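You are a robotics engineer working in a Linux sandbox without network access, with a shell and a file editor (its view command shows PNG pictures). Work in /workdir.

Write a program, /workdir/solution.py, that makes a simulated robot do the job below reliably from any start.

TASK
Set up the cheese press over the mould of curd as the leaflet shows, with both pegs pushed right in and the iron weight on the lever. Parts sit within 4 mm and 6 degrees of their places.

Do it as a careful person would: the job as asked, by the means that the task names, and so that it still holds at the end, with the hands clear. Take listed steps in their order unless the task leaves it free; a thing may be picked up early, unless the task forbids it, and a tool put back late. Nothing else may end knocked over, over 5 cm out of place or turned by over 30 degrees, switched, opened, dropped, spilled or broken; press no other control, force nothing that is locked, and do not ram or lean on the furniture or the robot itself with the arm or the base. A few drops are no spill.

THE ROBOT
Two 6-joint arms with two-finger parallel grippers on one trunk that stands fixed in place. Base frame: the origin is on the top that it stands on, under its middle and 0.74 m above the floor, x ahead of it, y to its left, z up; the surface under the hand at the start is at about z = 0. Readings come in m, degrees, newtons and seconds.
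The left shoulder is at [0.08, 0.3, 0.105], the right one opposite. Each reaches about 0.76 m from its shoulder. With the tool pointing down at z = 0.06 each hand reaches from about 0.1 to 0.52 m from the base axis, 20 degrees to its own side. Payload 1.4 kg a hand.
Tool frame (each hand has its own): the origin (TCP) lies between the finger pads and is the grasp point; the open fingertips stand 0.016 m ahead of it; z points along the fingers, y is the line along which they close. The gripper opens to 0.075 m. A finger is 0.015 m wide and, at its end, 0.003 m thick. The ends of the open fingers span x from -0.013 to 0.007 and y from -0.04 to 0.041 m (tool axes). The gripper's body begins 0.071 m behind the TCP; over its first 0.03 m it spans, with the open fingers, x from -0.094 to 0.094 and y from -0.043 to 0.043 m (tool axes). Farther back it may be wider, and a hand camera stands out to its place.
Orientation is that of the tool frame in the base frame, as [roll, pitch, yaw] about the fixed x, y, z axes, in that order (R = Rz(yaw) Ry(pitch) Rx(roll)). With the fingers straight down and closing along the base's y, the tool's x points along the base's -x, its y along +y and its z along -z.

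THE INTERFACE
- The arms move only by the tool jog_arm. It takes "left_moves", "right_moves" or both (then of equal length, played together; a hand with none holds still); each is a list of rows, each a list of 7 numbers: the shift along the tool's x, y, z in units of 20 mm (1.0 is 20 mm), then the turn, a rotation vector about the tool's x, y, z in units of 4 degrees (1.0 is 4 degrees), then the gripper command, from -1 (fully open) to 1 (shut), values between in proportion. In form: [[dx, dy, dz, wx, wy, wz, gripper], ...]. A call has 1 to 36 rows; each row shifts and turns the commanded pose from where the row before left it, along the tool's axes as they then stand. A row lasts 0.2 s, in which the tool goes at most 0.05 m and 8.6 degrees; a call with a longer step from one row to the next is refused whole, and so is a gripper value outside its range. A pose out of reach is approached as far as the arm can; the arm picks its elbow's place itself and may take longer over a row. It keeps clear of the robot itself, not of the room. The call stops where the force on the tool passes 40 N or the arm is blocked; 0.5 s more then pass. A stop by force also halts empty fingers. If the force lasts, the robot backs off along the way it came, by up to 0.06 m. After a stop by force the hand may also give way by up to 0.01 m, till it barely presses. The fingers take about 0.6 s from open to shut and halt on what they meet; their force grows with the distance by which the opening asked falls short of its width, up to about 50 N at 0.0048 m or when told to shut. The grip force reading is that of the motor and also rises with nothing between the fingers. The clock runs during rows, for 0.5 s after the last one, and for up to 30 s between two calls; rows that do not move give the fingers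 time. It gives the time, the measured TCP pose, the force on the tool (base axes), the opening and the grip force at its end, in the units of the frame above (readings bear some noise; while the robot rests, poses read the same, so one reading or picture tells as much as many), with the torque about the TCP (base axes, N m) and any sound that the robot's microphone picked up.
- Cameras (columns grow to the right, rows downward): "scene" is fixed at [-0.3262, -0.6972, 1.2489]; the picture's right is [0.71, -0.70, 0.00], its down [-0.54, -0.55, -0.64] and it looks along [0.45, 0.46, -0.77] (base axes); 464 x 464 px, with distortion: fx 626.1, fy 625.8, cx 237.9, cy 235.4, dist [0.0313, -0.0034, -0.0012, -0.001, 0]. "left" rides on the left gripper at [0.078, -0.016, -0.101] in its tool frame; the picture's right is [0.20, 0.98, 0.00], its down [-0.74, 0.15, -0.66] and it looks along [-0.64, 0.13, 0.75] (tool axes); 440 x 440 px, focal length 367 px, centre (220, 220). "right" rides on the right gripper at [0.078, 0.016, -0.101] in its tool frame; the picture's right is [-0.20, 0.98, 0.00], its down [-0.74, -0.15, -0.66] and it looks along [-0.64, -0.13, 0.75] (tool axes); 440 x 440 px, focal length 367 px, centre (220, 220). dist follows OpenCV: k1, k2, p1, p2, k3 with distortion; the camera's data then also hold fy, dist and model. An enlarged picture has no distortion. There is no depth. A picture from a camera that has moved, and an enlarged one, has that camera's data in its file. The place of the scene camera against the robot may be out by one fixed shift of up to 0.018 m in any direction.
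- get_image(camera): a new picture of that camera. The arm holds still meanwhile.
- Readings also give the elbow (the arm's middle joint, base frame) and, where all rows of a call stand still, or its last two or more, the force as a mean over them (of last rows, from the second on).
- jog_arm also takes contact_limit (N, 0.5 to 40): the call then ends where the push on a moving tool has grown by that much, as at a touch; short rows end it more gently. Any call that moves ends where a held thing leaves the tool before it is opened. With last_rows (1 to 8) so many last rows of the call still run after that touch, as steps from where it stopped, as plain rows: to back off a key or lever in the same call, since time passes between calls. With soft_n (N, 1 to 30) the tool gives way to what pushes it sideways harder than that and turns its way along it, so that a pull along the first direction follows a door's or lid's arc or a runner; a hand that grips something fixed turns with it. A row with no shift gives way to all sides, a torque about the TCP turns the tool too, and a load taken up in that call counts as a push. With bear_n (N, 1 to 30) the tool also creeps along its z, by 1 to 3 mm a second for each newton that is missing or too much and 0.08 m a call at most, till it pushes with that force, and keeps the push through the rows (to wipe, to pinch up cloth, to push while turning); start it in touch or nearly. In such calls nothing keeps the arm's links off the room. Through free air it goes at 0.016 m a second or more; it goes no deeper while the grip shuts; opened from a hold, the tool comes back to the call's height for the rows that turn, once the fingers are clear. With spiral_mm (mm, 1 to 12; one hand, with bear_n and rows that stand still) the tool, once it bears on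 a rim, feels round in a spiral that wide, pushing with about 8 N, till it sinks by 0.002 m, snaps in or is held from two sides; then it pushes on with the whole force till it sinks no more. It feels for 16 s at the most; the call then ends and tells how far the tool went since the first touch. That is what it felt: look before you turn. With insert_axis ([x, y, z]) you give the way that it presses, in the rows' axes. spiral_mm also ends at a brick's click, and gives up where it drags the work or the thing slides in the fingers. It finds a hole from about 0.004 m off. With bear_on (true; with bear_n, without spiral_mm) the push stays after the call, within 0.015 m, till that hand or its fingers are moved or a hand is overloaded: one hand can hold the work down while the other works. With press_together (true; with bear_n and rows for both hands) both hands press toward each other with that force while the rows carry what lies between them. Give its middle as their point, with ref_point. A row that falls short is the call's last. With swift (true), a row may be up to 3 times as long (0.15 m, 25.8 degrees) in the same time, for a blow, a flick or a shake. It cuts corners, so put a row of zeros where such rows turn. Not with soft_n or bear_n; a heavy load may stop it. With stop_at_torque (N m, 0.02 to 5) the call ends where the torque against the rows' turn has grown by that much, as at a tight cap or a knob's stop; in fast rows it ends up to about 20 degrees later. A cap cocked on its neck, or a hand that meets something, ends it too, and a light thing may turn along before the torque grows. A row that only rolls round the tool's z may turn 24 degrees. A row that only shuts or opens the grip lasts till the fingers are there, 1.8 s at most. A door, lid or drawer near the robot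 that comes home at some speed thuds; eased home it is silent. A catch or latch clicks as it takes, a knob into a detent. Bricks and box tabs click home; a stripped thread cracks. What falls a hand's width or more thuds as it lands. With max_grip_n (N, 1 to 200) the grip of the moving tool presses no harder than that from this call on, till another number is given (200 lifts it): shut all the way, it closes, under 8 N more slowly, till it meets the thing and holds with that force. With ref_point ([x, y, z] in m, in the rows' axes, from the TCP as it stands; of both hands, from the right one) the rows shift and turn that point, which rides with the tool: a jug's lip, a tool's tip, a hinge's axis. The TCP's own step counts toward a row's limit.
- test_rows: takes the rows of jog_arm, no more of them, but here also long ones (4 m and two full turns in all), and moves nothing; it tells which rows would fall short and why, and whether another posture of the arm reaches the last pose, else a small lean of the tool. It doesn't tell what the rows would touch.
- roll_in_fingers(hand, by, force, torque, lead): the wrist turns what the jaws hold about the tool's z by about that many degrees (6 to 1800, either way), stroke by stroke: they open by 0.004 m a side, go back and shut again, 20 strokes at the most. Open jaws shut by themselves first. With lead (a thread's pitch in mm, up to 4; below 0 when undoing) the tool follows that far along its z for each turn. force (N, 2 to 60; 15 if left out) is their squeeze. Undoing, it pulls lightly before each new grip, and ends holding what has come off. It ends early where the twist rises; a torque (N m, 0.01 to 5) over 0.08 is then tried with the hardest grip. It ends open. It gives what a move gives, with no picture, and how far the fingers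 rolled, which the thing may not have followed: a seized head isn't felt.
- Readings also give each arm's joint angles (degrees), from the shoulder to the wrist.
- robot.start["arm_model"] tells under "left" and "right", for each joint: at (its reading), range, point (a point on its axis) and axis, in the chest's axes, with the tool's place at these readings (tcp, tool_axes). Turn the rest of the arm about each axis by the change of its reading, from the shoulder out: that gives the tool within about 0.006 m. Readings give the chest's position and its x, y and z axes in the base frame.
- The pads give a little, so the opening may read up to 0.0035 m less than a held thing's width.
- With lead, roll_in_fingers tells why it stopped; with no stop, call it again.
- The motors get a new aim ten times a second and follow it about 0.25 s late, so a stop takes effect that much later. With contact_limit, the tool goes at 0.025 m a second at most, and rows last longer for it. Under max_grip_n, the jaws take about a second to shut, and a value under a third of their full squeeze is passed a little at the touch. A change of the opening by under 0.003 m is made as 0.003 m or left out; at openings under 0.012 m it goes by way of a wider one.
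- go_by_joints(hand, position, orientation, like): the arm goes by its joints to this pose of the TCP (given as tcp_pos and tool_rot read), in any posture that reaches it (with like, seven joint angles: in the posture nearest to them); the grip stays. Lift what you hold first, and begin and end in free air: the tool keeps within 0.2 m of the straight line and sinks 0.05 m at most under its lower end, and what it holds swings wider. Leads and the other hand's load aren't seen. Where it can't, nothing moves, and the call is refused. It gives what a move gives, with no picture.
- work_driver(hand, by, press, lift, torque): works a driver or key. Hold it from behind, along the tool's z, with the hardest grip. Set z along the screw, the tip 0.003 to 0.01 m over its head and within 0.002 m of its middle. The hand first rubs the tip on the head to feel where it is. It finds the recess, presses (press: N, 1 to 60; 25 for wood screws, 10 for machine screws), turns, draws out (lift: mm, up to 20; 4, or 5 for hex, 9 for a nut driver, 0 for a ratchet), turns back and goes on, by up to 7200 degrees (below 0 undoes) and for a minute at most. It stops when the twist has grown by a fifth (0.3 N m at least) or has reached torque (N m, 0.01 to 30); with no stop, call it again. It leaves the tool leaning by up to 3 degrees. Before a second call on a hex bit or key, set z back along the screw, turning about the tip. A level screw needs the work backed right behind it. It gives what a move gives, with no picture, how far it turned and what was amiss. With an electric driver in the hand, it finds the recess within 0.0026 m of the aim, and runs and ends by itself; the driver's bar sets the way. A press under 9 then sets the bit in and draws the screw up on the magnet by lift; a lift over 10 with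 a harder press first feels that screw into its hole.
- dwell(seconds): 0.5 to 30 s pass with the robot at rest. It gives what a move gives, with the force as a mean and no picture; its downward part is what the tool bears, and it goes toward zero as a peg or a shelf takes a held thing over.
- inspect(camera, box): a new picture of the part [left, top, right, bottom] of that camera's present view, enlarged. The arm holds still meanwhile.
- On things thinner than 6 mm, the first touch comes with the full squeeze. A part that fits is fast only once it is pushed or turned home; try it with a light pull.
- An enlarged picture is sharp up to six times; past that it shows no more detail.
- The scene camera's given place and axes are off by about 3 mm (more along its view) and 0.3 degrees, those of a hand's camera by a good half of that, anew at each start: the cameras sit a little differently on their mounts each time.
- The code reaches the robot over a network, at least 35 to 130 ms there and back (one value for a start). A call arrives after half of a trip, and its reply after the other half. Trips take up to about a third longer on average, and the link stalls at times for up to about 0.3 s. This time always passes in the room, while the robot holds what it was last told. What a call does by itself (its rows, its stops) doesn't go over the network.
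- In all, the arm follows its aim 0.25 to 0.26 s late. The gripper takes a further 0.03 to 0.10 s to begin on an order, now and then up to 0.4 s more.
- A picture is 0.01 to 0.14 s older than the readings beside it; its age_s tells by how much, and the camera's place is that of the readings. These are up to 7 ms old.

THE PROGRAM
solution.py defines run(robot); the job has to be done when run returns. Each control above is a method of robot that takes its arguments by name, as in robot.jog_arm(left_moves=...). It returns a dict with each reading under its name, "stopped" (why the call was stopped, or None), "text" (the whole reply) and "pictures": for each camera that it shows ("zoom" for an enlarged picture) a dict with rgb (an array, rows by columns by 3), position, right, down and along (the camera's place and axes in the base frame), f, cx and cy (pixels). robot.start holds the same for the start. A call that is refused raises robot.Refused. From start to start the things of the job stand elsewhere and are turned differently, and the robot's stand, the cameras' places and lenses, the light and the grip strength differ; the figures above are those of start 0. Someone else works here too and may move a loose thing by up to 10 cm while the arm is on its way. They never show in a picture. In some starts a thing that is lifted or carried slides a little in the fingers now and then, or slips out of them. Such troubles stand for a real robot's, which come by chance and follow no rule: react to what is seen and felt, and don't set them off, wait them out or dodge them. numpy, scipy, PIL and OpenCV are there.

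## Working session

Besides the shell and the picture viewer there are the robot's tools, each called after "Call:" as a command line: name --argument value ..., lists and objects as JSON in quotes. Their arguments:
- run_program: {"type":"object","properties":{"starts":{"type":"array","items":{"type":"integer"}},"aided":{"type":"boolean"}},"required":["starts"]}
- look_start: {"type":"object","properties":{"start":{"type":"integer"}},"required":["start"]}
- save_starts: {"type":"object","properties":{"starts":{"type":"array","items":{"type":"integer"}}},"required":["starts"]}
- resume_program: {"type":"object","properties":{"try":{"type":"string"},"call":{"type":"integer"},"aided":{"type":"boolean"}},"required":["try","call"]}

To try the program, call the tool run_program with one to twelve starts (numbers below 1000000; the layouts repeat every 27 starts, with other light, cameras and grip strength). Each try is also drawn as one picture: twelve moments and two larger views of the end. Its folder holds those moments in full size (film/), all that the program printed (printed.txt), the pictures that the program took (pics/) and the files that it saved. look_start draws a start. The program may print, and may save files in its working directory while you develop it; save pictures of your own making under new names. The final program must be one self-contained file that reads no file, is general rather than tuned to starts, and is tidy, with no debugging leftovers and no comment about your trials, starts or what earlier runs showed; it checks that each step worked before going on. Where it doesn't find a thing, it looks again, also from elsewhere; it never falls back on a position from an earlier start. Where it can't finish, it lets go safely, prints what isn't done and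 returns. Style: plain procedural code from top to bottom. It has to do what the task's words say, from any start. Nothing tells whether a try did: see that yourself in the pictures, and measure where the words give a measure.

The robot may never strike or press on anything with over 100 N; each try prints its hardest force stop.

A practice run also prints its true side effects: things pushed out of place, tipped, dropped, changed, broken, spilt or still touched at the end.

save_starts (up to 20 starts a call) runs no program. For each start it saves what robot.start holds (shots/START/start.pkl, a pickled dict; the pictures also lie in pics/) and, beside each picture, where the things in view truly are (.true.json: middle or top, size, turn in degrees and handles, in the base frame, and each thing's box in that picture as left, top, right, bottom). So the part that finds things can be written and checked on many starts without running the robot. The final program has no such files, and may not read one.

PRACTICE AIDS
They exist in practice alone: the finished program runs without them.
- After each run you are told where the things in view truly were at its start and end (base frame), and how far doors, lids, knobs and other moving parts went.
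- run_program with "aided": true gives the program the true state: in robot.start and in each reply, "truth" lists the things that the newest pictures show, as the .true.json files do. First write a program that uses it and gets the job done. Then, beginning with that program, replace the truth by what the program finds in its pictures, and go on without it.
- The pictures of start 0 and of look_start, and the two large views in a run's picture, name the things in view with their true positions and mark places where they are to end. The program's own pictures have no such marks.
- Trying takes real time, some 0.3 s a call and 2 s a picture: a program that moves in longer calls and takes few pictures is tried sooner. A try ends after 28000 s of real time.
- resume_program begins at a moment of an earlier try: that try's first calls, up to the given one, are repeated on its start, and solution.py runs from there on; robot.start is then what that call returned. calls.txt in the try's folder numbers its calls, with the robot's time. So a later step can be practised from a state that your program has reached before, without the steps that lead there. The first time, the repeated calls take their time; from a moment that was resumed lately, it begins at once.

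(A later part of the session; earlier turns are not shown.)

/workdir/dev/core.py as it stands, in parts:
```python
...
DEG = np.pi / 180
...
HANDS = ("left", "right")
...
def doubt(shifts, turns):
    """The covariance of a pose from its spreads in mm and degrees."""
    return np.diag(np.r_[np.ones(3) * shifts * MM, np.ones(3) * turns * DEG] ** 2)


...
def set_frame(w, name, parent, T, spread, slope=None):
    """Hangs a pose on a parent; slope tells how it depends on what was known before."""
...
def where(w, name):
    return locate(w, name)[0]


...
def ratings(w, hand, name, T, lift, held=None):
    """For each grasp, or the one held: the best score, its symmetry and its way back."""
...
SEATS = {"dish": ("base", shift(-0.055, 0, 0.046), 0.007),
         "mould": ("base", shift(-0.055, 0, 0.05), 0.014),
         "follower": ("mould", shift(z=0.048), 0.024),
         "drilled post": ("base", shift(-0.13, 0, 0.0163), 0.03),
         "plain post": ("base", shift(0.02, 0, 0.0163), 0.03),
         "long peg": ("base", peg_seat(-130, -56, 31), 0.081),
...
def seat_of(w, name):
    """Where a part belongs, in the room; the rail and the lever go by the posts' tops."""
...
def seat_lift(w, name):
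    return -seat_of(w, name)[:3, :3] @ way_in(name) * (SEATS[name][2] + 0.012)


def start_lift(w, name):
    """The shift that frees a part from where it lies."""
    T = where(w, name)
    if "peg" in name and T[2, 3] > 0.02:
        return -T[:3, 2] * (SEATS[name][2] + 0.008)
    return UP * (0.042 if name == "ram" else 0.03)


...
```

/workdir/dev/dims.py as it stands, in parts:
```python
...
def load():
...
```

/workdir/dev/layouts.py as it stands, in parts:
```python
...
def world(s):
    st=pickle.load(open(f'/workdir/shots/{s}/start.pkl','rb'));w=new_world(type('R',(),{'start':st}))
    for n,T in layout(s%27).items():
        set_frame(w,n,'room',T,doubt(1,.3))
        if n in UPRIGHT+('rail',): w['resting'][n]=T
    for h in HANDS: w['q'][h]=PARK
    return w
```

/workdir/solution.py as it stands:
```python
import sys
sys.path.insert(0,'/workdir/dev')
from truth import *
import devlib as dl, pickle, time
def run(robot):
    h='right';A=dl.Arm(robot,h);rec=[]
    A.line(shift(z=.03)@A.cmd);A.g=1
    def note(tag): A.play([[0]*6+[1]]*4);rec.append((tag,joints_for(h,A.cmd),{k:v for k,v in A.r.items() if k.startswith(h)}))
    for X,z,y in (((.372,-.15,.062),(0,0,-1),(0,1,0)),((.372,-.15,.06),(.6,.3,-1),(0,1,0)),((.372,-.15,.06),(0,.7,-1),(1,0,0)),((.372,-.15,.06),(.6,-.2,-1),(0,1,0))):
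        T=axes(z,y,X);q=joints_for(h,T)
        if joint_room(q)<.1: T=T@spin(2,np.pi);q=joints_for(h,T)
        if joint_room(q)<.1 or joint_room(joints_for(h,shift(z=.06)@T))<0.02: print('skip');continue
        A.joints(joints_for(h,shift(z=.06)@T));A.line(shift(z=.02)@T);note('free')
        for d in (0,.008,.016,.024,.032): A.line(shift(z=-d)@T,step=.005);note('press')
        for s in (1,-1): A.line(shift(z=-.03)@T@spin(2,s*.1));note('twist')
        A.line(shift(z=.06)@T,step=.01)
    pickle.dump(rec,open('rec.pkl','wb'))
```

```bash
cd /workdir && cat src/p7_grasps.py src/p8_job.py src/p9_dev.py; cat tools/build.py; cat /tmp/c2.py; cat dev/layouts.py dev/truth.py
```

```text
# ---------------------------------------------------------------- choosing grasps

NEWTONS = {"dish": 1.0, "mould": 2.5, "follower": 0.5, "drilled post": 1.2, "plain post": 1.2,
           "long peg": 0.3, "rail": 0.8, "ram": 0.2, "lever": 0.7, "short peg": 0.2, "weight": 4.5}
ROUND = ("dish", "mould", "follower", "weight", "long peg", "short peg")
UPRIGHT = ("dish", "mould", "follower", "weight")
BACKS = np.array([(np.sin(a), 0, -np.cos(a)) for a in np.array([0, 35, -35, 70, -70]) * DEG]) * 0.07


def symmetries(name):
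    count = 24 if name in ROUND else {"ram": 4, "lever": 1}.get(name, 2)
    turns = spin(2, np.arange(count) * 2 * np.pi / count)
    if name in ("rail", "ram"):
        return np.vstack([turns, turns @ shift(z=2 * MIDDLE[name][2]) @ spin(0, np.pi)])
    return turns


def pinch_places(name):
    """Rows of (point, closing axis, width, how far ahead of the TCP, merit), in mm."""
    if name in ("dish", "mould"):
        return [((0, 50.2, 12), 1, 4, 9, 1)] if name == "dish" else [((0, 39.6, 62), 1, 5, 7, 1)]
    if name == "follower":
        return [((0, 0, 27), 1, 29.4, 7, 1)]
    if name == "weight":
        return [((0, 0, 17), 1, 50, 3, 1), ((0, 0, 22), 1, 50, 3, 0.9)]
    if name == "ram":
        return [((0, 0, 70), 1, 18, 3, 1), ((0, 0, 43), 1, 18, 7, 0.8)]
    if "peg" in name:
        shaft = [((0, 0, z), 1, 8, 8, 0.4) for z in ((25, 55) if name == "long peg" else (22,))]
        return [((0, 0, -13), 1, 17.8, ahead, merit) for ahead, merit in ((3, 1), (8, 0.8))] + shaft
    if "post" in name:
        body = [(z, (29.3, 35.5), merit) for z, merit in ((60, 0.7), (95, 1), (130, 1))]
        neck = [(z, (23.7, 29.8), merit) for z, merit in ((172, 0.9), (195, 0.8))]
        return [((0, 0, z), axis, widths[axis], 4, merit)
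                for z, widths, merit in body + neck for axis in (0, 1)]
    if name == "rail":
        return ([((x, 0, 8), 1, 48, 11, merit) for x, merit in ((0, 1), (25, 0.9), (50, 0.7), (88, 0.4))]
                + [((x, y, 7.9), 2, 15.7, 0, merit) for x, y, merit in ((36, 0, 0.9), (36, 12, 0.8))])
    return [((x, 0, 22.2), axis, (0, 12, 21.7)[axis], 6, 1 - abs(x - 15) / 200)
            for x in (-95, -60, -25, 0, 25, 55, 85) for axis in (1, 2)]


def grasp_table(name):
    """The tool poses in the thing's frame that pinch it and touch it nowhere else."""
    rows = []
    for point, axis, width, ahead, merit in pinch_places(name):
        closing, across = np.eye(3)[axis], np.eye(3)[(axis + 1) % 3]
        for angle, sign in itertools.product(np.arange(36) * 10 * DEG, (1, -1)):
            if sign < 0 and name not in ("dish", "mould", "lever", "rail"):
                continue
            G = axes(spin(axis, angle)[:3, :3] @ across, sign * closing, np.array(point) * MM)
            rows.append((G @ shift(3 * MM, 0, -ahead * MM), width * MM, merit))
    G, width, merit = (np.array(column) for column in zip(*rows))
    opening = np.minimum(width + (0.036 if "post" in name else 0.024), OPEN)
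    boxes = obstacles([(name, np.eye(4))])

    def clearance(T, gaps):
        return room_to_things(placed(T, np.array([hand_balls("left", g) for g in gaps])), boxes, NIMBLE)

    good = clearance(G, opening) > 0.006
    if name not in ("dish", "mould"):
        good &= clearance(G, width + 0.008) > 0
    backs = np.array([np.min([clearance(G @ shift(*share * back), opening)
                              for share in (0.2, 0.4, 0.6, 0.8, 1)], 0) > 0.006 for back in BACKS]).T
    good &= backs.any(1)
    return {"G": G[good], "width": width[good], "opening": opening[good], "merit": merit[good],
            "backs": backs[good]}


GRASPS = {name: grasp_table(name) for name in NEWTONS}


def reach_score(w, hand, tools):
    """1 where the joints are well within their range, 0 or less where they are not."""
    return np.minimum((joint_room(reading_for(w, hand, tools, 1)) - DEG) / (10 * DEG), 1)


def rate(w, hand, name, tools, rows, lift):
    """Scores grasps that have to move by lift, and finds each one's way to come and go."""
    table = GRASPS[name]
    space = dict(space_for(w, hand, name, alone=True), nimble=NIMBLE)
    balls = np.array([hand_balls(hand, opening) for opening in table["opening"]])[rows]

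    def lowest(score, stations):
        for T in stations:
            score = np.minimum(score, reach_score(w, hand, T))
        for T in stations:
            live = np.flatnonzero(score > 0)
            if len(live):
                free = room(dict(space, balls=balls[live]), reading_for(w, hand, T[live], 1))
                score[live] = np.minimum(score[live], (free - 0.003) / 0.015)
        return score

    score = lowest(np.ones(len(tools)), [moved(tools, share * lift) for share in (0, 0.5, 1)])
    live = score > 0
    ways = np.full((len(BACKS), len(tools)), -1.0)
    for k, back in enumerate(BACKS):
        wanted = live & table["backs"][rows, k] & (ways.max(0) < score - 0.15)
        if wanted.any():
            ways[k] = lowest(np.where(wanted, score, -1), [tools @ shift(*back / 2), tools @ shift(*back)])
            ways[k] *= 1 - 0.08 * k
    return ways.max(0), ways.argmax(0)


def ratings(w, hand, name, T, lift, held=None):
    """For each grasp, or the one held: the best score, its symmetry and its way back."""
    S = symmetries(name)
    G, rows = (GRASPS[name]["G"], np.arange(len(GRASPS[name]["G"]))) if held is None else held
    tools = (T @ S[:, None] @ G).reshape(-1, 4, 4)
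    score, back = (a.reshape(len(S), -1) for a in rate(w, hand, name, tools, np.tile(rows, len(S)), lift))
    comfort = -abs(np.nan_to_num(joints_for(hand, tools), nan=9) - PARK)[:, 4:].sum(1).reshape(len(S), -1)
    best = (score + 0.05 * comfort).argmax(0)
    each = np.arange(len(rows))
    return {"score": score[best, each], "turn": S[best], "back": back[best, each], "G": G, "row": rows}


def strain(name, T, G):
    """The twist of a thing's weight about the line of the pads, as a share of what they bear."""
    tools = T @ G
    lever = (T[..., :3, :] @ np.r_[MIDDLE[name], 1]) - tools[..., :3, 3]
    return NEWTONS[name] * abs((np.cross(lever, UP) * tools[..., :3, 1]).sum(-1)) / 0.15


def stations_for(w, name, in_air):
    """Poses at which a thing can change hands or grasps."""
    rng = w["rng"]
    if in_air:
        T = np.tile(np.eye(4), (900, 1, 1))
        T[:, :3, :3] = Rotation.random(len(T), random_state=rng).as_matrix()
        T = moved(T @ shift(*-MIDDLE[name]), rng.uniform((0.22, -0.22, 0.14), (0.55, 0.22, 0.4), (len(T), 3)))
    else:
        rest = w["resting"].get(name, np.eye(4))
        T = spin(2, rng.uniform(0, 2 * np.pi, 900)) @ moved(rest, -apply(rest, MIDDLE[name]) * [1, 1, 0])
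        T = moved(T, rng.uniform((0.1, -0.45, 0), (0.58, 0.45, 0), (len(T), 3)))
    balls = placed(T, part_balls(name))
    free = np.minimum(room_to_things(balls, obstacles(things(w, name))),
                      room_between(balls, np.vstack([TRUNK_BALLS, *map(stand_balls, HANDS)])))
    if in_air:
        free = np.minimum(free, (balls[..., 2] - balls[..., 3]).min(1)) - 0.025
    T = T[free > 0.025]
    if name == "weight":
        steps = [where(w, below) @ shift(*at) for below, at in
                 (("base", (0.11, 0, 0.046)), ("peg block", (0, 0, 0.0443))) if below in w["frames"]]
        T = np.vstack([T] + [step @ symmetries(name) for step in steps])
    return T


def shortlist(rating, merit, count, rng):
    value = rating["score"] * merit[rating["row"]]
    order = np.argsort(-value * rng.uniform(0.4, 1, len(value)))[:count]
    return order[value[order] > 0], value[order][value[order] > 0]


def best_station(w, name, giver, first, taker, last, in_air):
    """The best pose and pair of grasps for passing a thing on, or None."""
    table, rng, S = GRASPS[name], w["rng"], symmetries(name)
    one, value_one = shortlist(first, table["merit"], 12, rng)
    two, value_two = shortlist(last, table["merit"], 24, rng)
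    stations = stations_for(w, name, in_air)
    if not len(one) or not len(two) or not len(stations):
        return None
    i, j = np.divmod(rng.permutation(len(two) * len(S))[:110], len(S))
    G1, G2 = first["G"][one], S[j] @ last["G"][two[i]]
    rows1, rows2 = first["row"][one], last["row"][two[i]]
    values = [np.minimum(reach_score(w, hand, stations[:, None] @ G), 1) * value
              * np.clip(1.2 - strain(name, stations[:, None], G), 0, 1)
              for hand, G, value in ((giver, G1, value_one), (taker, G2, value_two[i]))]
    total = np.minimum(values[0][:, :, None], values[1][:, None])
    if in_air:
        a, b = (placed(G, np.array([hand_balls(hand, o) for o in table["opening"][rows]]))
                for hand, G, rows in ((giver, G1, rows1), (taker, G2, rows2)))
        total = total * np.clip(room_between(a[:, None], b) / 0.02 - 0.2, 0, 1)
    total = (total * rng.uniform(0.8, 1, total.shape)).reshape(len(stations), -1)
    k = np.argsort(-total.max(1))[:60]
    a, b = np.divmod(total[k].argmax(1), len(G2))
    value, T, lift = total[k].max(1), stations[k], UP * (0 if in_air else 0.03)
    tools = T @ G1[a], T @ G2[b]
    (score1, back1), (score2, back2) = (rate(w, hand, name, tool, rows, lift) for hand, tool, rows
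                                        in zip((giver, taker), tools, (rows1[a], rows2[b])))
    value = np.minimum.reduce([value, score1, score2])
    for n in np.flatnonzero((value > 0) & in_air):
        bodies = []
        for hand, tool, back, row in ((giver, tools[0][n], back1[n], rows1[a[n]]),
                                      (taker, tools[1][n], back2[n], rows2[b[n]])):
            way = np.array([tool @ shift(*share * BACKS[back]) for share in (0, 0.3, 0.6, 1)])
            arm = arm_balls(links(hand, reading_for(w, hand, way, 1)))
            bodies.append(np.concatenate([arm, placed(way, hand_balls(hand, table["opening"][row]))], 1))
        free = np.minimum(room_between(bodies[0][0], bodies[1]), room_between(bodies[0], bodies[1][0]))
        value[n] = min(value[n], free.min() / 0.02 - 0.2)
    n = np.nan_to_num(value, nan=-1).argmax()
    if not value[n] > 0:
        return None
    return {"value": value[n], "first": one[a[n]], "station": T[n], "in air": in_air, "back": back1[n],
            "next": {"hand": taker, "G": G2[b[n]], "row": rows2[b[n]], "back": back2[n]}}


def plan_route(w, name, start_lift, seat, seat_lift, hands=HANDS):
    """How a thing gets to its seat: in one grasp, or by way of a station. None if it can't."""
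    holder = w["frames"][name][0]
    merit = GRASPS[name]["merit"]
    if holder in HANDS:
        held = inverse(w["frames"][name][1])[None], np.array([w["grasp"][holder]["row"]])
        firsts = {holder: {"score": np.ones(1), "G": held[0], "row": held[1]}}
        lasts = {holder: ratings(w, holder, name, seat, seat_lift, held)} if holder in hands else {}
    else:
        firsts = {hand: ratings(w, hand, name, where(w, name), start_lift)
                  for hand in HANDS if not w["held"][hand]}
        lasts = {hand: ratings(w, hand, name, seat, seat_lift) for hand in firsts if hand in hands}
    routes = []
    for hand, last in lasts.items():
        scores = np.maximum([firsts[hand]["score"], last["score"]], 0)
        value = (0.8 * scores.min(0) + 0.2 * scores.prod(0)) * merit[last["row"]]
        k = (value * w["rng"].uniform(0.97, 1, len(value))).argmax()
        routes.append({"value": value[k] * (4 if holder in HANDS else 2), "hand": hand, "first": k,
                       "station": None, "turn": last["turn"][k], "back": last["back"][k]})
    if max([route["value"] for route in routes], default=0) < 0.6:
        takers = [hand for hand in hands if w["held"][hand] in (None, name)]
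        if holder in HANDS:
            lasts = {hand: ratings(w, hand, name, seat, seat_lift) for hand in takers}
        for giver, taker, in_air in itertools.product(firsts, takers, (False, True)):
            if (giver != taker and name not in UPRIGHT) if in_air else name in w["resting"]:
                route = best_station(w, name, giver, firsts[giver], taker, lasts[taker], in_air)
                routes += [dict(route, hand=giver)] if route else []
    route = max(routes, key=lambda route: route["value"], default=None)
    if route is None or route["value"] <= 0:
        return None
    if holder not in HANDS:
        first, k = firsts[route["hand"]], route["first"]
        route["pick"] = {"hand": route["hand"], "G": first["turn"][k] @ first["G"][k],
                         "row": first["row"][k], "back": first["back"][k]}
    return route
# ---------------------------------------------------------------- the steps of the leaflet

def peg_seat(x, y, z):
    return shift(x * MM, y * MM, z * MM) @ spin(0, -np.pi / 2)


# For each part: the part it sits on, its seat in that one's frame, and how far it goes in.
SEATS = {"dish": ("base", shift(-0.055, 0, 0.046), 0.007),
         "mould": ("base", shift(-0.055, 0, 0.05), 0.014),
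         "follower": ("mould", shift(z=0.048), 0.024),
         "drilled post": ("base", shift(-0.13, 0, 0.0163), 0.03),
         "plain post": ("base", shift(0.02, 0, 0.0163), 0.03),
         "long peg": ("base", peg_seat(-130, -56, 31), 0.081),
         "rail": ("base", shift(-0.055, 0, 0.1647), 0.09),
         "ram": ("rail", shift(z=-0.0287), 0.0444),
         "lever": ("drilled post", shift(0.1322, 0, 0.2007), 0.026),
         "short peg": ("drilled post", peg_seat(0, -14.9, 223.2), 0.039),
         "weight": ("lever", shift(0.139, 0, 0.036), 0.027)}
POSTS = ("drilled post", "plain post")


def way_in(name):
    return UP if "peg" in name else -UP


def seat_of(w, name):
    """Where a part belongs, in the room; the rail and the lever go by the posts' tops."""
    anchor, T, _ = SEATS[name]
    if name not in ("rail", "lever"):
        return where(w, anchor) @ T
    base = where(w, "base")
    a, b = (apply(inverse(base) @ where(w, post), (0, 0, 0.2232)) for post in POSTS)
    heading = spin(2, np.arctan2(b[1] - a[1], b[0] - a[0]))
    if name == "rail":
        return base @ shift(*(a + b)[:2] / 2, T[2, 3]) @ heading
    return base @ shift(*a) @ heading @ shift(0.1322, 0, -0.0225)


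def seat_lift(w, name):
    return -seat_of(w, name)[:3, :3] @ way_in(name) * (SEATS[name][2] + 0.012)


def start_lift(w, name):
    """The shift that frees a part from where it lies."""
    T = where(w, name)
    if "peg" in name and T[2, 3] > 0.02:
        return -T[:3, 2] * (SEATS[name][2] + 0.008)
    return UP * (0.042 if name == "ram" else 0.03)
#DEV{
def dev_fit(w, view, name, fit):
    if w.get("dev_fit"):
        w["dev_fit"](w, view, name, fit)


def note(w, *words):
    if w.get("note"):
        w["note"](w, *words)
#DEV}
import sys,glob,re
def build(files,final=False):
    s='\n\n'.join(open(f).read() for f in files)
    if final:
        s=re.sub(r'[ ]*#DEV\{.*?#DEV\}\n','',s,flags=re.S)
        s=''.join(l for l in s.splitlines(True) if '# DEV' not in l)
        s=re.sub(r'\n{4,}','\n\n\n',s).rstrip()+'\n'
    return s
if __name__=='__main__':
    parts=sorted(glob.glob('/workdir/src/p*.py'))
    open('/workdir/dev/core.py','w').write(build(parts))
    if 'final' in sys.argv: open('/workdir/solution.py','w').write(build(parts,True))
    elif 'dev' in sys.argv: open('/workdir/solution.py','w').write(build(parts))
import sys;sys.path.insert(0,'/workdir/dev')
from layouts import *
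print({n:len(g['G']) for n,g in GRASPS.items()})
for s in map(int,sys.argv[1:]):
    w=world(s);o=[];t=time.time()
    for n in SEATS:
        if n in w['frames']:
            r=plan_route(w,n,start_lift(w,n),seat_of(w,n),seat_lift(w,n))
            if r is None: o.append(n[:5]+':NONE')
            else:
                z=(where(w,n)@r['pick']['G'])[2,2]
                o.append('%s:%s%s %.1f'%(n[:3],r['hand'][0].upper(),'' if r['station'] is None else ('~' if r['in air'] else '_' if r['station'][2,3]<.03 else '^')+r['next']['hand'][0].upper(),r['value']/(2 if r['station'] is None else 1)))
        set_frame(w,n,'room',seat_of(w,n),doubt(1,.3))
    print(s,' '.join(o),'%.0fs'%(time.time()-t),flush=True)
import sys;sys.path.insert(0,'/workdir/dev')
from truth import *
import pickle,time,json,glob
np.set_printoptions(precision=1,suppress=True,linewidth=160)
def layout(s):
    T={}
    for k in (s,s+27):
      for f in glob.glob(f'/workdir/shots/{k}/pics/*.true.json'):
        j=json.load(open(f))
        for t in (j if isinstance(j,list) else j['things']): T[t['name']]=t
    P=true_poses(list(T.values()))
    c=P['peg block'][:3,3]-[-.111,.12,0]
    P.setdefault('ram',shift(c[0],c[1],.004))
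    P.setdefault('long peg',P['peg block']@shift(-.03,-.0448,.03)@spin(0,-np.pi/2))
    P.setdefault('short peg',P['peg block']@shift(.03,-.0448,.03)@spin(0,-np.pi/2))
    return P
def world(s):
    st=pickle.load(open(f'/workdir/shots/{s}/start.pkl','rb'));w=new_world(type('R',(),{'start':st}))
    for n,T in layout(s%27).items():
        set_frame(w,n,'room',T,doubt(1,.3))
        if n in UPRIGHT+('rail',): w['resting'][n]=T
    for h in HANDS: w['q'][h]=PARK
    return w
from core import *
NAMES={'cheese press base':'base','whey dish':'dish','cheese mould':'mould','round follower':'follower','drilled post':'drilled post','plain post':'plain post','guide rail':'rail','square ram':'ram','press lever':'lever','iron weight':'weight','long peg':'long peg','short peg':'short peg','leaflet':'leaflet'}
def bbox(n):
    C=np.vstack([s['corners'] for s in SHAPES[n]]);return (C.min(0)+C.max(0))/2
def true_poses(things,fixtures=True):
    P={}
    for t in things:
        n=NAMES.get(t['name'])
        if not n: continue
        R=spin(2,t['yaw']*DEG)
        if 'peg' in n: R=R@spin(0,-t['tilt']*DEG)
        elif t['tilt']>45: R=R@spin(1,t['tilt']*DEG)
        P[n]=shift(*t['centre'])@R@shift(*-bbox(n))
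        if t['foot_top_z'][0]==0 and t['tilt']==0: P[n][2,3]=0
    if fixtures:
        c=None
        for t in things:
            if t['name']=='square ram': c=np.array(t['centre'])
        if c is None:
            for t in things:
                if t['name']=='short peg': c=np.array(t['centre'])+[.147,-.09,0]
        if c is not None:
            Z=spin(2,-np.pi/2)
            P['rack']=shift(c[0],c[1]+0.07,0)@Z
            P['peg block']=shift(c[0]-.111,c[1]+.12,0)@Z
            P['cradle']=shift(c[0]+.03,c[1]+.4,0)@Z
    return P
```

View /workdir/start0/pics/000_scene.png

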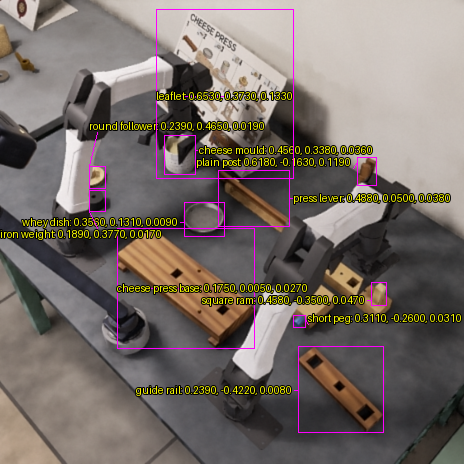

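```bash
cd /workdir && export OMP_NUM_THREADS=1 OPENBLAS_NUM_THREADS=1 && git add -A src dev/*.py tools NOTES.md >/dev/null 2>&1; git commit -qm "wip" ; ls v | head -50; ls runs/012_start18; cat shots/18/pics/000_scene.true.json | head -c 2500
```

```text
a.png
calls.txt
film
film.png
pics
printed.txt
rec.pkl
solution.py
{"time_s": 0.0, "things": [{"name": "cheese press base", "centre": [0.372, -0.057, 0.027], "size": [0.34, 0.132, 0.053], "yaw": -92.0, "tilt": 0, "foot_top_z": [0.0, 0.053], "box": [184, 203, 283, 242]}, {"name": "whey dish", "centre": [0.162, -0.013, 0.009], "size": [0.104, 0.104, 0.018], "yaw": -31.0, "tilt": 0, "foot_top_z": [0.0, 0.018], "box": [206, 266, 236, 297]}, {"name": "cheese mould", "centre": [0.321, 0.2, 0.036], "size": [0.083, 0.083, 0.072], "yaw": -39.0, "tilt": 0, "foot_top_z": [0.0, 0.072], "box": [146, 220, 174, 248]}, {"name": "round follower", "centre": [0.175, 0.22, 0.019], "size": [0.073, 0.073, 0.038], "yaw": -4.0, "tilt": 0, "foot_top_z": [0.0, 0.038], "box": [143, 266, 165, 288]}, {"name": "drilled post", "centre": [0.634, -0.323, 0.119], "size": [0.03, 0.036, 0.238], "yaw": 4.0, "tilt": 0, "foot_top_z": [0.0, 0.238], "box": [301, 117, 325, 157]}, {"name": "plain post", "centre": [0.656, -0.228, 0.119], "size": [0.03, 0.036, 0.238], "yaw": -65.0, "tilt": 0, "foot_top_z": [0.0, 0.238], "box": [275, 109, 294, 153]}, {"name": "guide rail", "centre": [0.249, -0.554, 0.008], "size": [0.204, 0.048, 0.016], "yaw": -168.0, "tilt": 0, "foot_top_z": [0.0, 0.016], "box": [361, 226, 392, 286]}, {"name": "square ram", "centre": [0.458, -0.45, 0.047], "size": [0.018, 0.018, 0.086], "yaw": -90.0, "tilt": 0, "foot_top_z": [0.004, 0.09], "box": [342, 189, 352, 199]}, {"name": "press lever", "centre": [0.488, -0.05, 0.038], "size": [0.313, 0.035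, 0.063], "yaw": -90.0, "tilt": 0, "foot_top_z": [0.006, 0.069], "box": [188, 183, 275, 193]}, {"name": "iron weight", "centre": [0.331, 0.419, 0.017], "size": [0.05, 0.05, 0.033], "yaw": -176.0, "tilt": 0, "foot_top_z": [0.0, 0.033], "box": [97, 225, 108, 240]}, {"name": "long peg", "centre": [0.332, -0.3, 0.03], "size": [0.018, 0.018, 0.104], "yaw": -90.0, "tilt": 90, "foot_top_z": [0.021, 0.039], "box": [301, 239, 306, 246]}, {"name": "leaflet", "centre": [0.664, 0.238, 0.133], "size": [0.42, 0.193, 0.265], "yaw": -88.0, "tilt": 0, "foot_top_z": [0.0, 0.265], "box": [64, 86, 213, 173]}]}bash: git: command not found
```

```bash
cd /workdir && export OMP_NUM_THREADS=1 OPENBLAS_NUM_THREADS=1 && mkdir -p bak && cp -r src bak/src_1045 && python3 tools/build.py && cat > /tmp/c3.py <<'E'
import sys;sys.path.insert(0,'/workdir/dev')
from layouts import *
for s in map(int,sys.argv[1:]):
    w=world(s);print('L',s,'base',where(w,'base')[:3,3]*1000, np.arctan2(where(w,'base')[1,0],where(w,'base')[0,0])/DEG,'block',where(w,'peg block')[:3,3]*1000)
    for n in SEATS:
        if n in ('long peg','short peg','weight'):
            for h in HANDS:
                a=ratings(w,h,n,where(w,n),start_lift(w,n));b=ratings(w,h,n,seat_of(w,n),seat_lift(w,n))
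                print('  ',n,h,(a['score']>0).sum(),round(a['score'].max(),2),(b['score']>0).sum(),round(b['score'].max(),2),np.round(np.minimum(a['score'],b['score']).max(),2), where(w,n)[:3,3]*1000,seat_of(w,n)[:3,3]*1000)
        set_frame(w,n,'room',seat_of(w,n),doubt(1,.3))
E
python3 /tmp/c3.py 18 0 7
```

```text
L 18 base [372. -57.   0.] -92.0 block [ 347. -330.    0.]
   long peg left 0 -1.0 5 0.67 -1.0 [ 303. -300.   30.] [320.6  74.9  31. ]
   long peg right 3 0.39 12 1.0 -0.84 [ 303. -300.   30.] [320.6  74.9  31. ]
   short peg left 2 0.38 36 1.0 0.38 [ 302.2 -360.    30. ] [361.6  73.4 239.5]
   short peg right 14 1.0 32 1.0 1.0 [ 302.2 -360.    30. ] [361.6  73.4 239.5]
   weight left 18 1.0 10 1.0 -0.68 [331. 419.   0.] [ 367.1 -198.1  253. ]
   weight right 0 -1.0 26 1.0 -1.0 [331. 419.   0.] [ 367.1 -198.1  253. ]
L 0 base [175.   5.   0.] 93.0 block [ 347. -230.    0.]
   long peg left 0 -1.0 3 0.51 -1.0 [ 303. -200.   30.] [ 237.7 -121.9   31. ]
   long peg right 4 0.64 0 -1.0 -1.0 [ 303. -200.   30.] [ 237.7 -121.9   31. ]
   short peg left 0 -1.0 10 1.0 -1.0 [ 303.  -260.    31.4] [ 196.7 -124.   239.5]
   short peg right 9 0.42 8 0.52 -0.68 [ 303.  -260.    31.4] [ 196.7 -124.   239.5]
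   weight left 18 1.0 10 0.68 0.2 [189. 377.   0.] [167.6 146.  253. ]
   weight right 0 -1.0 12 1.0 -1.0 [189. 377.   0.] [167.6 146.  253. ]
L 7 base [ 244. -109.    0.] -6.0 block [ 347. -330.    0.]
   long peg left 0 -1.0 0 -1.0 -1.0 [ 303. -300.   30.] [ 108.9 -151.1   31. ]
   long peg right 3 0.39 0 -1.0 -1.0 [ 303. -300.   30.] [ 108.9 -151.1   31. ]
   short peg left 0 -1.0 3 0.32 -1.0 [ 303.  -360.    31.4] [ 113.2 -110.2  239.5]
   short peg right 11 1.0 3 0.44 0.44 [ 303.  -360.    31.4] [ 113.2 -110.2  239.5]
   weight left 18 1.0 12 1.0 -0.68 [228. 430.   0.] [ 384.4 -123.8  253. ]
   weight right 0 -1.0 19 1.0 -1.0 [228. 430.   0.] [ 384.4 -123.8  253. ]
```

```bash
cd /workdir && export OMP_NUM_THREADS=1 OPENBLAS_NUM_THREADS=1 && (python3 /tmp/c2.py $(seq 0 13) > /tmp/o1.txt 2>&1 & python3 /tmp/c2.py $(seq 14 26) > /tmp/o2.txt 2>&1; wait); cat /tmp/o1.txt /tmp/o2.txt
```

```text
{'dish': 4, 'mould': 10, 'follower': 14, 'drilled post': 173, 'plain post': 173, 'long peg': 114, 'rail': 239, 'ram': 65, 'lever': 418, 'short peg': 99, 'weight': 72}
0 dis:L 1.0 mou:L 1.0 fol:L 1.0 dri:L~R 0.4 pla:R~L 0.1 long :NONE rai:R~L 0.6 ram:R 0.4 lev:L~R 0.0 short:NONE wei:L 0.2 9s
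1 dis:L 1.0 mou:L 1.0 fol:L 1.0 dri:R~L 0.8 pla:R 0.7 long :NONE rai:R~L 0.0 ram:L 1.0 lev:L~R 0.6 sho:L 0.8 wei:L 0.9 6s
2 dis:R 1.0 mou:L 1.0 fol:R 0.7 dri:R~L 0.8 pla:R 1.0 lon:R 0.8 rai:R~L 0.6 ram:R 1.0 lev:R~L 0.5 sho:R 0.8 wei:R 0.9 6s
3 dis:L 1.0 mou:L 1.0 fol:L 1.0 dri:R 0.8 pla:R 1.0 long :NONE rai:R~L 0.2 ram:R 1.0 lev:R~L 0.6 sho:R 0.3 wei:L 0.2 7s
4 dis:L 1.0 mou:L 1.0 fol:L 0.9 dri:R 0.9 pla:R 0.9 long :NONE rai:R~L 0.6 ram:R 1.0 lev:L 0.5 sho:R 0.9 wei:R 0.8 5s
5 dis:L 1.0 mou:L 1.0 fol:R 1.0 dri:L 1.0 pla:R 0.4 long :NONE rai:R~L 0.7 ram:R 1.0 lev:L 0.5 sho:R 0.9 wei:R 0.9 5s
6 dis:L 1.0 mou:L 1.0 fol:L 1.0 dri:R~L 0.8 pla:R~L 0.8 long :NONE rai:R~L 0.7 ram:R 0.4 lev:L 0.3 sho:R 0.9 weigh:NONE 7s
7 dis:R 1.0 mou:L 1.0 fol:L 1.0 dri:R~L 0.3 pla:L 1.0 long :NONE rai:R~L 0.7 ram:R 0.8 lev:R~L 0.5 sho:R 0.3 weigh:NONE 7s
8 dis:R 1.0 mou:L 1.0 fol:R 0.8 dri:R 0.8 pla:R 0.9 lon:R 0.5 rai:R~L 0.5 ram:R 1.0 lev:R~L 0.6 sho:R 0.8 weigh:NONE 6s
9 dis:R 1.0 mou:L 1.0 fol:L 0.8 dri:R 0.9 plain:NONE long :NONE rai:R~L 0.7 ram:R 0.7 lev:L 0.3 sho:R 0.9 wei:R 0.2 7s
10 dis:L 1.0 mou:L 1.0 fol:L 1.0 dri:R 0.9 pla:R 0.9 long :NONE rai:R~L 0.6 ram:R 1.0 lev:L 0.6 sho:R 0.9 weigh:NONE 6s
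11 dis:R 1.0 mou:L 1.0 fol:L 0.7 dri:R~L 0.8 pla:R 0.9 long :NONE rai:R~L 0.7 ram:R 1.0 lev:R~L 0.7 short:NONE wei:L 0.9 6s
12 dis:L 1.0 mou:L 1.0 fol:L 1.0 dri:L 0.9 pla:R 1.0 lon:L 0.3 rai:L~R 0.6 ram:R~L 1.0 lev:L~R 0.8 sho:L 0.8 wei:L 0.2 9s
13 dis:L 1.0 mou:L 1.0 fol:L 1.0 dri:R~L 0.3 pla:R 0.8 long :NONE rai:L~R 0.5 ram:L 1.0 lev:L~R 0.3 sho:L 0.8 wei:L 0.9 7s
{'dish': 4, 'mould': 10, 'follower': 14, 'drilled post': 173, 'plain post': 173, 'long peg': 114, 'rail': 239, 'ram': 65, 'lever': 418, 'short peg': 99, 'weight': 72}
14 dis:R 1.0 mou:L 1.0 fol:R 1.0 dri:L 1.0 pla:R 0.9 lon:R 0.8 rai:R~L 0.6 ram:R 1.0 lev:L~R 0.5 sho:R 0.8 wei:R 0.9 6s
15 dis:R 1.0 mou:L 1.0 fol:R 1.0 dri:L 1.0 pla:R~L 0.2 lon:R 0.5 rai:R~L 0.7 ram:R 1.0 lev:R~L 0.5 sho:R 0.8 wei:R 0.9 6s
16 dis:L 1.0 mou:L 1.0 fol:L 1.0 dri:R~L 0.5 pla:L 0.9 long :NONE rai:L~R 0.7 ram:R~L 1.0 lev:R 0.6 sho:L 0.8 wei:L 0.9 7s
17 dis:L 1.0 mou:L 1.0 fol:L 1.0 dri:R 0.1 pla:R 0.9 lon:R 0.8 rai:R~L 0.0 ram:R 1.0 lev:L~R 0.8 sho:R 0.9 wei:L 0.8 6s
18 dis:R 1.0 mou:L 1.0 fol:R 1.0 dri:R 0.9 pla:R 1.0 long :NONE rai:R~L 0.7 ram:R 1.0 lev:R~L 0.7 sho:R 0.8 weigh:NONE 7s
19 dis:L 1.0 mou:L 1.0 fol:L 1.0 dri:R 1.0 pla:R 1.0 lon:L 0.7 rai:R~L 0.5 ram:R 0.8 lev:R 0.5 sho:L 0.4 wei:L 0.2 6s
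20 dis:L 1.0 mou:L 1.0 fol:L 1.0 dri:R 0.9 pla:R 1.0 long :NONE rai:R~L 0.6 ram:R 1.0 lev:L 0.4 sho:R 0.8 wei:L_R 0.6 7s
21 dis:L 0.9 mou:L 1.0 fol:L 0.8 dri:R 0.6 pla:L 1.0 long :NONE rai:R~L 0.7 ram:R 1.0 lev:R~L 0.5 short:NONE wei:L 0.9 5s
22 dis:L 1.0 mou:L 1.0 fol:L 1.0 dri:R~L 0.7 pla:L 0.9 lon:L 0.4 rai:L~R 0.6 ram:L 1.0 lev:L~R 0.6 sho:L 0.8 wei:L 0.9 5s
23 dis:R 1.0 mou:L 1.0 fol:R 0.7 dri:R 1.0 pla:R~L 0.1 lon:R 0.5 rai:R~L 0.7 ram:R 1.0 lev:R~L 0.3 sho:R 0.8 5s
Traceback (most recent call last):
  File "/tmp/c2.py", line 5, in <module>
    w=world(s);o=[];t=time.time()
  File "/workdir/dev/layouts.py", line 19, in world
    for n,T in layout(s%27).items():
               ~~~~~~^^^^^^
  File "/workdir/dev/layouts.py", line 12, in layout
    c=P['peg block'][:3,3]-[-.111,.12,0]
      ~^^^^^^^^^^^^^
KeyError: 'peg block'
```

```bash
cd /workdir && cat dev/devlib.py | head -60; cat dev/survey_solution.py | head -60; sed -n 1,30p runs/012_start18/calls.txt | cut -c1-200; python3 - <<'E'
import pickle
st=pickle.load(open('/workdir/shots/14/start.pkl','rb'));print(st.keys()); print(st['text'][:1500])
E
```

```text
import pickle,json
from kin import *
np.set_printoptions(precision=2,suppress=True,linewidth=160)
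class Arm:
    def __init__(s,robot,h):
        s.robot=robot;s.h=h;s.cmd=read_pose(robot.start,h);s.r=robot.start;s.g=-1
    def play(s,rows,**k):
        for i in range(0,len(rows),36):
            s.r=s.robot.jog_arm(**{s.h+'_moves':rows[i:i+36]},**k)
            if s.r['stopped']: print('STOP',s.r['stopped']);break
        return s.r
    def line(s,T,**k):
        rows=rows_between(s.cmd,T,s.g,k.pop('step',0.04));s.cmd=T.copy();return s.play(rows,**k)
    def joints(s,*qs):
        rows=[];q0=ik(s.h,s.cmd)
        for q in qs:
            n=int(np.degrees(abs(q-q0).max())/3)+1
            P=[fk(s.h,q0+(q-q0)*(i+1)/n) for i in range(n)]
            i=0
            while i<n:
                j=i
                while j+1<n and len(rows_between(s.cmd,P[j+1],0))==1: j+=1
                rows+=rows_between(s.cmd,P[j],s.g);s.cmd=P[j];i=j+1
            q0=q
        return s.play(rows)
def mount(r,h):
    p=r['pictures'][h]
    return inv(read_pose(r,h))@pose(Rot.from_matrix(np.stack([p['right'],p['down'],p['along']],1)).as_matrix(),p['position'])
def proj(p,X):
    c=(np.asarray(X)-p['position'])@np.stack([p['right'],p['down'],p['along']],1)
    return c[...,:2]/c[...,2:]*p['f']+[p['cx'],p['cy']],c[...,2]
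def box_at(p,X,size):
    u,z=proj(p,X);n=p['rgb'].shape[0];s=min(n,max(n/6,size*p['f']/z))
    l=int(np.clip(u[0]-s/2,0,n-s));t=int(np.clip(u[1]-s/2,0,n-s));s=int(np.ceil(s))
    return [l,t,min(n,l+s),min(n,t+s)]
import sys
sys.path.insert(0,'/workdir/dev')
from truth import *
import devlib as dl, pickle, time
def run(robot):
    P=true_poses(robot.start['truth']);print(list(P))
    A={h:dl.Arm(robot,h) for h in HANDS};M={h:dl.mount(robot.start,h) for h in HANDS}
    Q={h:dl.read_q(robot.start,h) for h in HANDS};rng=np.random.default_rng(0)
    boxes=obstacles(P.items());out=[]
    def space(h):
        o=HANDS[h=='left']
        return {'hand':h,'true pose':lambda q:tool_pose(h,q),'balls':hand_balls(h,OPEN),'boxes':boxes,'floor slack':0,'upright':None,
          'robot':np.vstack([TRUNK_BALLS[np.hypot(TRUNK_BALLS[:,0]-.06,TRUNK_BALLS[:,1]-.3*SIDE[h])>.05],arm_balls(o,Q[o]),placed(tool_pose(o,Q[o]),hand_balls(o,OPEN))])}
    def go(h,q):
        t=time.time();path=find_path(space(h),Q[h],q,rng,0.045)
        if path is None: print('no path');return False
        r=A[h].joints(*path[1:]);Q[h]=q;r=A[h].play([[0,0,0,0,0,0,-1]]*2)
        print(h,len(path),round(time.time()-t,1),np.degrees(q),np.degrees(dl.read_q(r,h)-q));return True
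    park={h:np.radians([-20,-35,95,45,90,0]) for h in HANDS}
    for h in HANDS: go(h,park[h])
    def views(h,X,d0,d1,n,wide=False):
        N=6000;d=unit(rng.normal(0,1,(N,3)));d[:,2]=-abs(d[:,2])+0.1;d=unit(d);dist=rng.uniform(d0,d1,N)
        C=np.array([axes(a,b,X-a*s) for a,b,s in zip(d,rng.normal(0,1,(N,3)),dist)])@spin(0,-(0.2 if not wide else 0.25))
        q=joints_for(h,C@inverse(M[h]));ok=joint_room(q)>0.1;q=q[ok];d=d[ok];dist=dist[ok]
        ok=room(space(h),q)>0.05;q=q[ok];d=d[ok];dist=dist[ok]
        if not len(q): return []
        ok=np.ones(len(q),bool)
        for nm,T in P.items():
            for s in SHAPES[nm]:
                Ti=inverse(T);t=first_hit(s,apply(Ti,X),-d@Ti[:3,:3].T);a,b=crossing(s,apply(Ti,X),-d@Ti[:3,:3].T)
                ok&=~(np.isfinite(t)&(t>0.04)&(t<dist))
        q=q[ok];d=d[ok];dist=dist[ok]
        if not len(q): return []
        F=np.c_[d,q*(0.5 if wide else 0)];sel=[int(np.argmin(dist))]
        while len(sel)<n: sel.append(int(np.argmax(np.linalg.norm(F[:,None]-F[sel],axis=2).min(1))))
        return list(q[sel])
    jobs={22:[('base',(0,0,.03),.3,.5,14,.5),('base',(-.12,0,.04),.2,.3,3,.16),('drilled post',(0,0,.12),.3,.42,3,.3),('drilled post',(0,0,.21),.16,.25,4,.09),('drilled post',(0,0,.02),.16,.28,4,.08),('plain post',(0,0,.12),.3,.42,2,.3),('plain post',(0,0,.21),.16,.25,3,.09),('plain post',(0,0,.02),.16,.28,2,.08),('rail',(0,0,.01),.25,.35,4,.25),('lever',(0,0,.03),.35,.45,3,.38),('lever',(-.135,0,.02),.16,.28,4,.09),('lever',(.135,0,.03),.16,.28,4,.1),('peg block',(0,0,.03),.22,.3,4,.19),('rack',(0,0,.04),.25,.35,3,.24),('ram',(0,0,.07),.16,.25,2,.08),('mould',(0,0,.04),.18,.3,3,.14),('dish',(0,0,.01),.18,.3,3,.15),('follower',(0,0,.02),.18,.3,3,.11),('weight',(0,0,.02),.18,.3,3,.1)]}[22]
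    if P['base'][1,3]<0.2: jobs=[('base',(0,0,.03),.3,.5,22,.5)]
    for h in HANDS:
        for n,x,d0,d1,cnt,size in jobs:
            if n not in P: continue
            X=apply(P[n],x)
            if size<.5 and (h=='left')!=(X[1]>0.1): continue
            for q in views(h,X,d0,d1,cnt,size>=.5):
                if not go(h,q): continue
                p=robot.inspect(camera=h,box=[0,0,440,440])['pictures']['zoom'];z=None
                if size<.3: z=robot.inspect(camera=h,box=dl.box_at(p,X,size*1.15))['pictures']['zoom']
                out.append((n,h,dict(A[h].r),Q[h],p,z))
        go(h,park[h])
    pickle.dump((robot.start,out),open('survey.pkl','wb'))
1 0.8 s jog_arm
2 2.2 s jog_arm
3 3.2 s jog_arm
4 4.6 s jog_arm
5 6.2 s jog_arm
6 7.6 s jog_arm
7 8.6 s jog_arm
8 10.0 s jog_arm
9 11.0 s jog_arm
10 12.4 s jog_arm
11 13.4 s jog_arm
12 14.8 s jog_arm
13 15.8 s jog_arm
14 17.2 s jog_arm
15 18.0 s jog_arm
16 19.4 s jog_arm
17 20.4 s jog_arm
18 21.8 s jog_arm
19 24.2 s jog_arm
20 25.8 s jog_arm
21 26.8 s jog_arm
22 28.2 s jog_arm
23 29.8 s jog_arm
24 31.1 s jog_arm
25 32.1 s jog_arm
26 33.5 s jog_arm
27 34.5 s jog_arm
28 35.9 s jog_arm
29 36.9 s jog_arm
30 38.3 s jog_arm
dict_keys(['stopped', 'text', 'clock', 'left_tcp_pos', 'left_tool_rot', 'left_ft_force', 'left_moment', 'left_grip_width', 'left_grip_force', 'left_joint angles', 'left_elbow', 'right_tcp_pos', 'right_tool_rot', 'right_ft_force', 'right_moment', 'right_grip_width', 'right_grip_force', 'right_joint angles', 'right_elbow', 'chest position', 'chest axes', 'pictures', 'arm_model'])
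clock: 0.0
left_tcp_pos: [0.3978, 0.2957, 0.1183]
left_tool_rot: [-179.7, -0.7, -179.9]
left_ft_force: [0.2, 0.2, 0.8]
left_moment: [0.0, 0.02, 0.02]
left_grip_width: 0.075
left_grip_force: 0.2
left_joint angles: [0.5, 25.3, 0.0, 75.2, 80.2, 89.7, 0.6]
left_elbow: [0.193, 0.2989, 0.344]
right_tcp_pos: [0.3979, -0.2952, 0.1177]
right_tool_rot: [179.5, -1.9, 179.8]
right_ft_force: [-0.4, -0.6, 0.3]
right_moment: [0.04, 0.01, -0.01]
right_grip_width: 0.075
right_grip_force: 0.0
right_joint angles: [0.5, 26.6, 0.0, 73.8, 81.5, 89.5, 0.7]
right_elbow: [0.198, -0.299, 0.3409]
chest position: [-0.0003, -0.0002, 0.105]
chest axes: [[1.0, 0.0, 0.0], [0.0, 1.0, 0.0], [0.0, 0.0, 1.0]]
```

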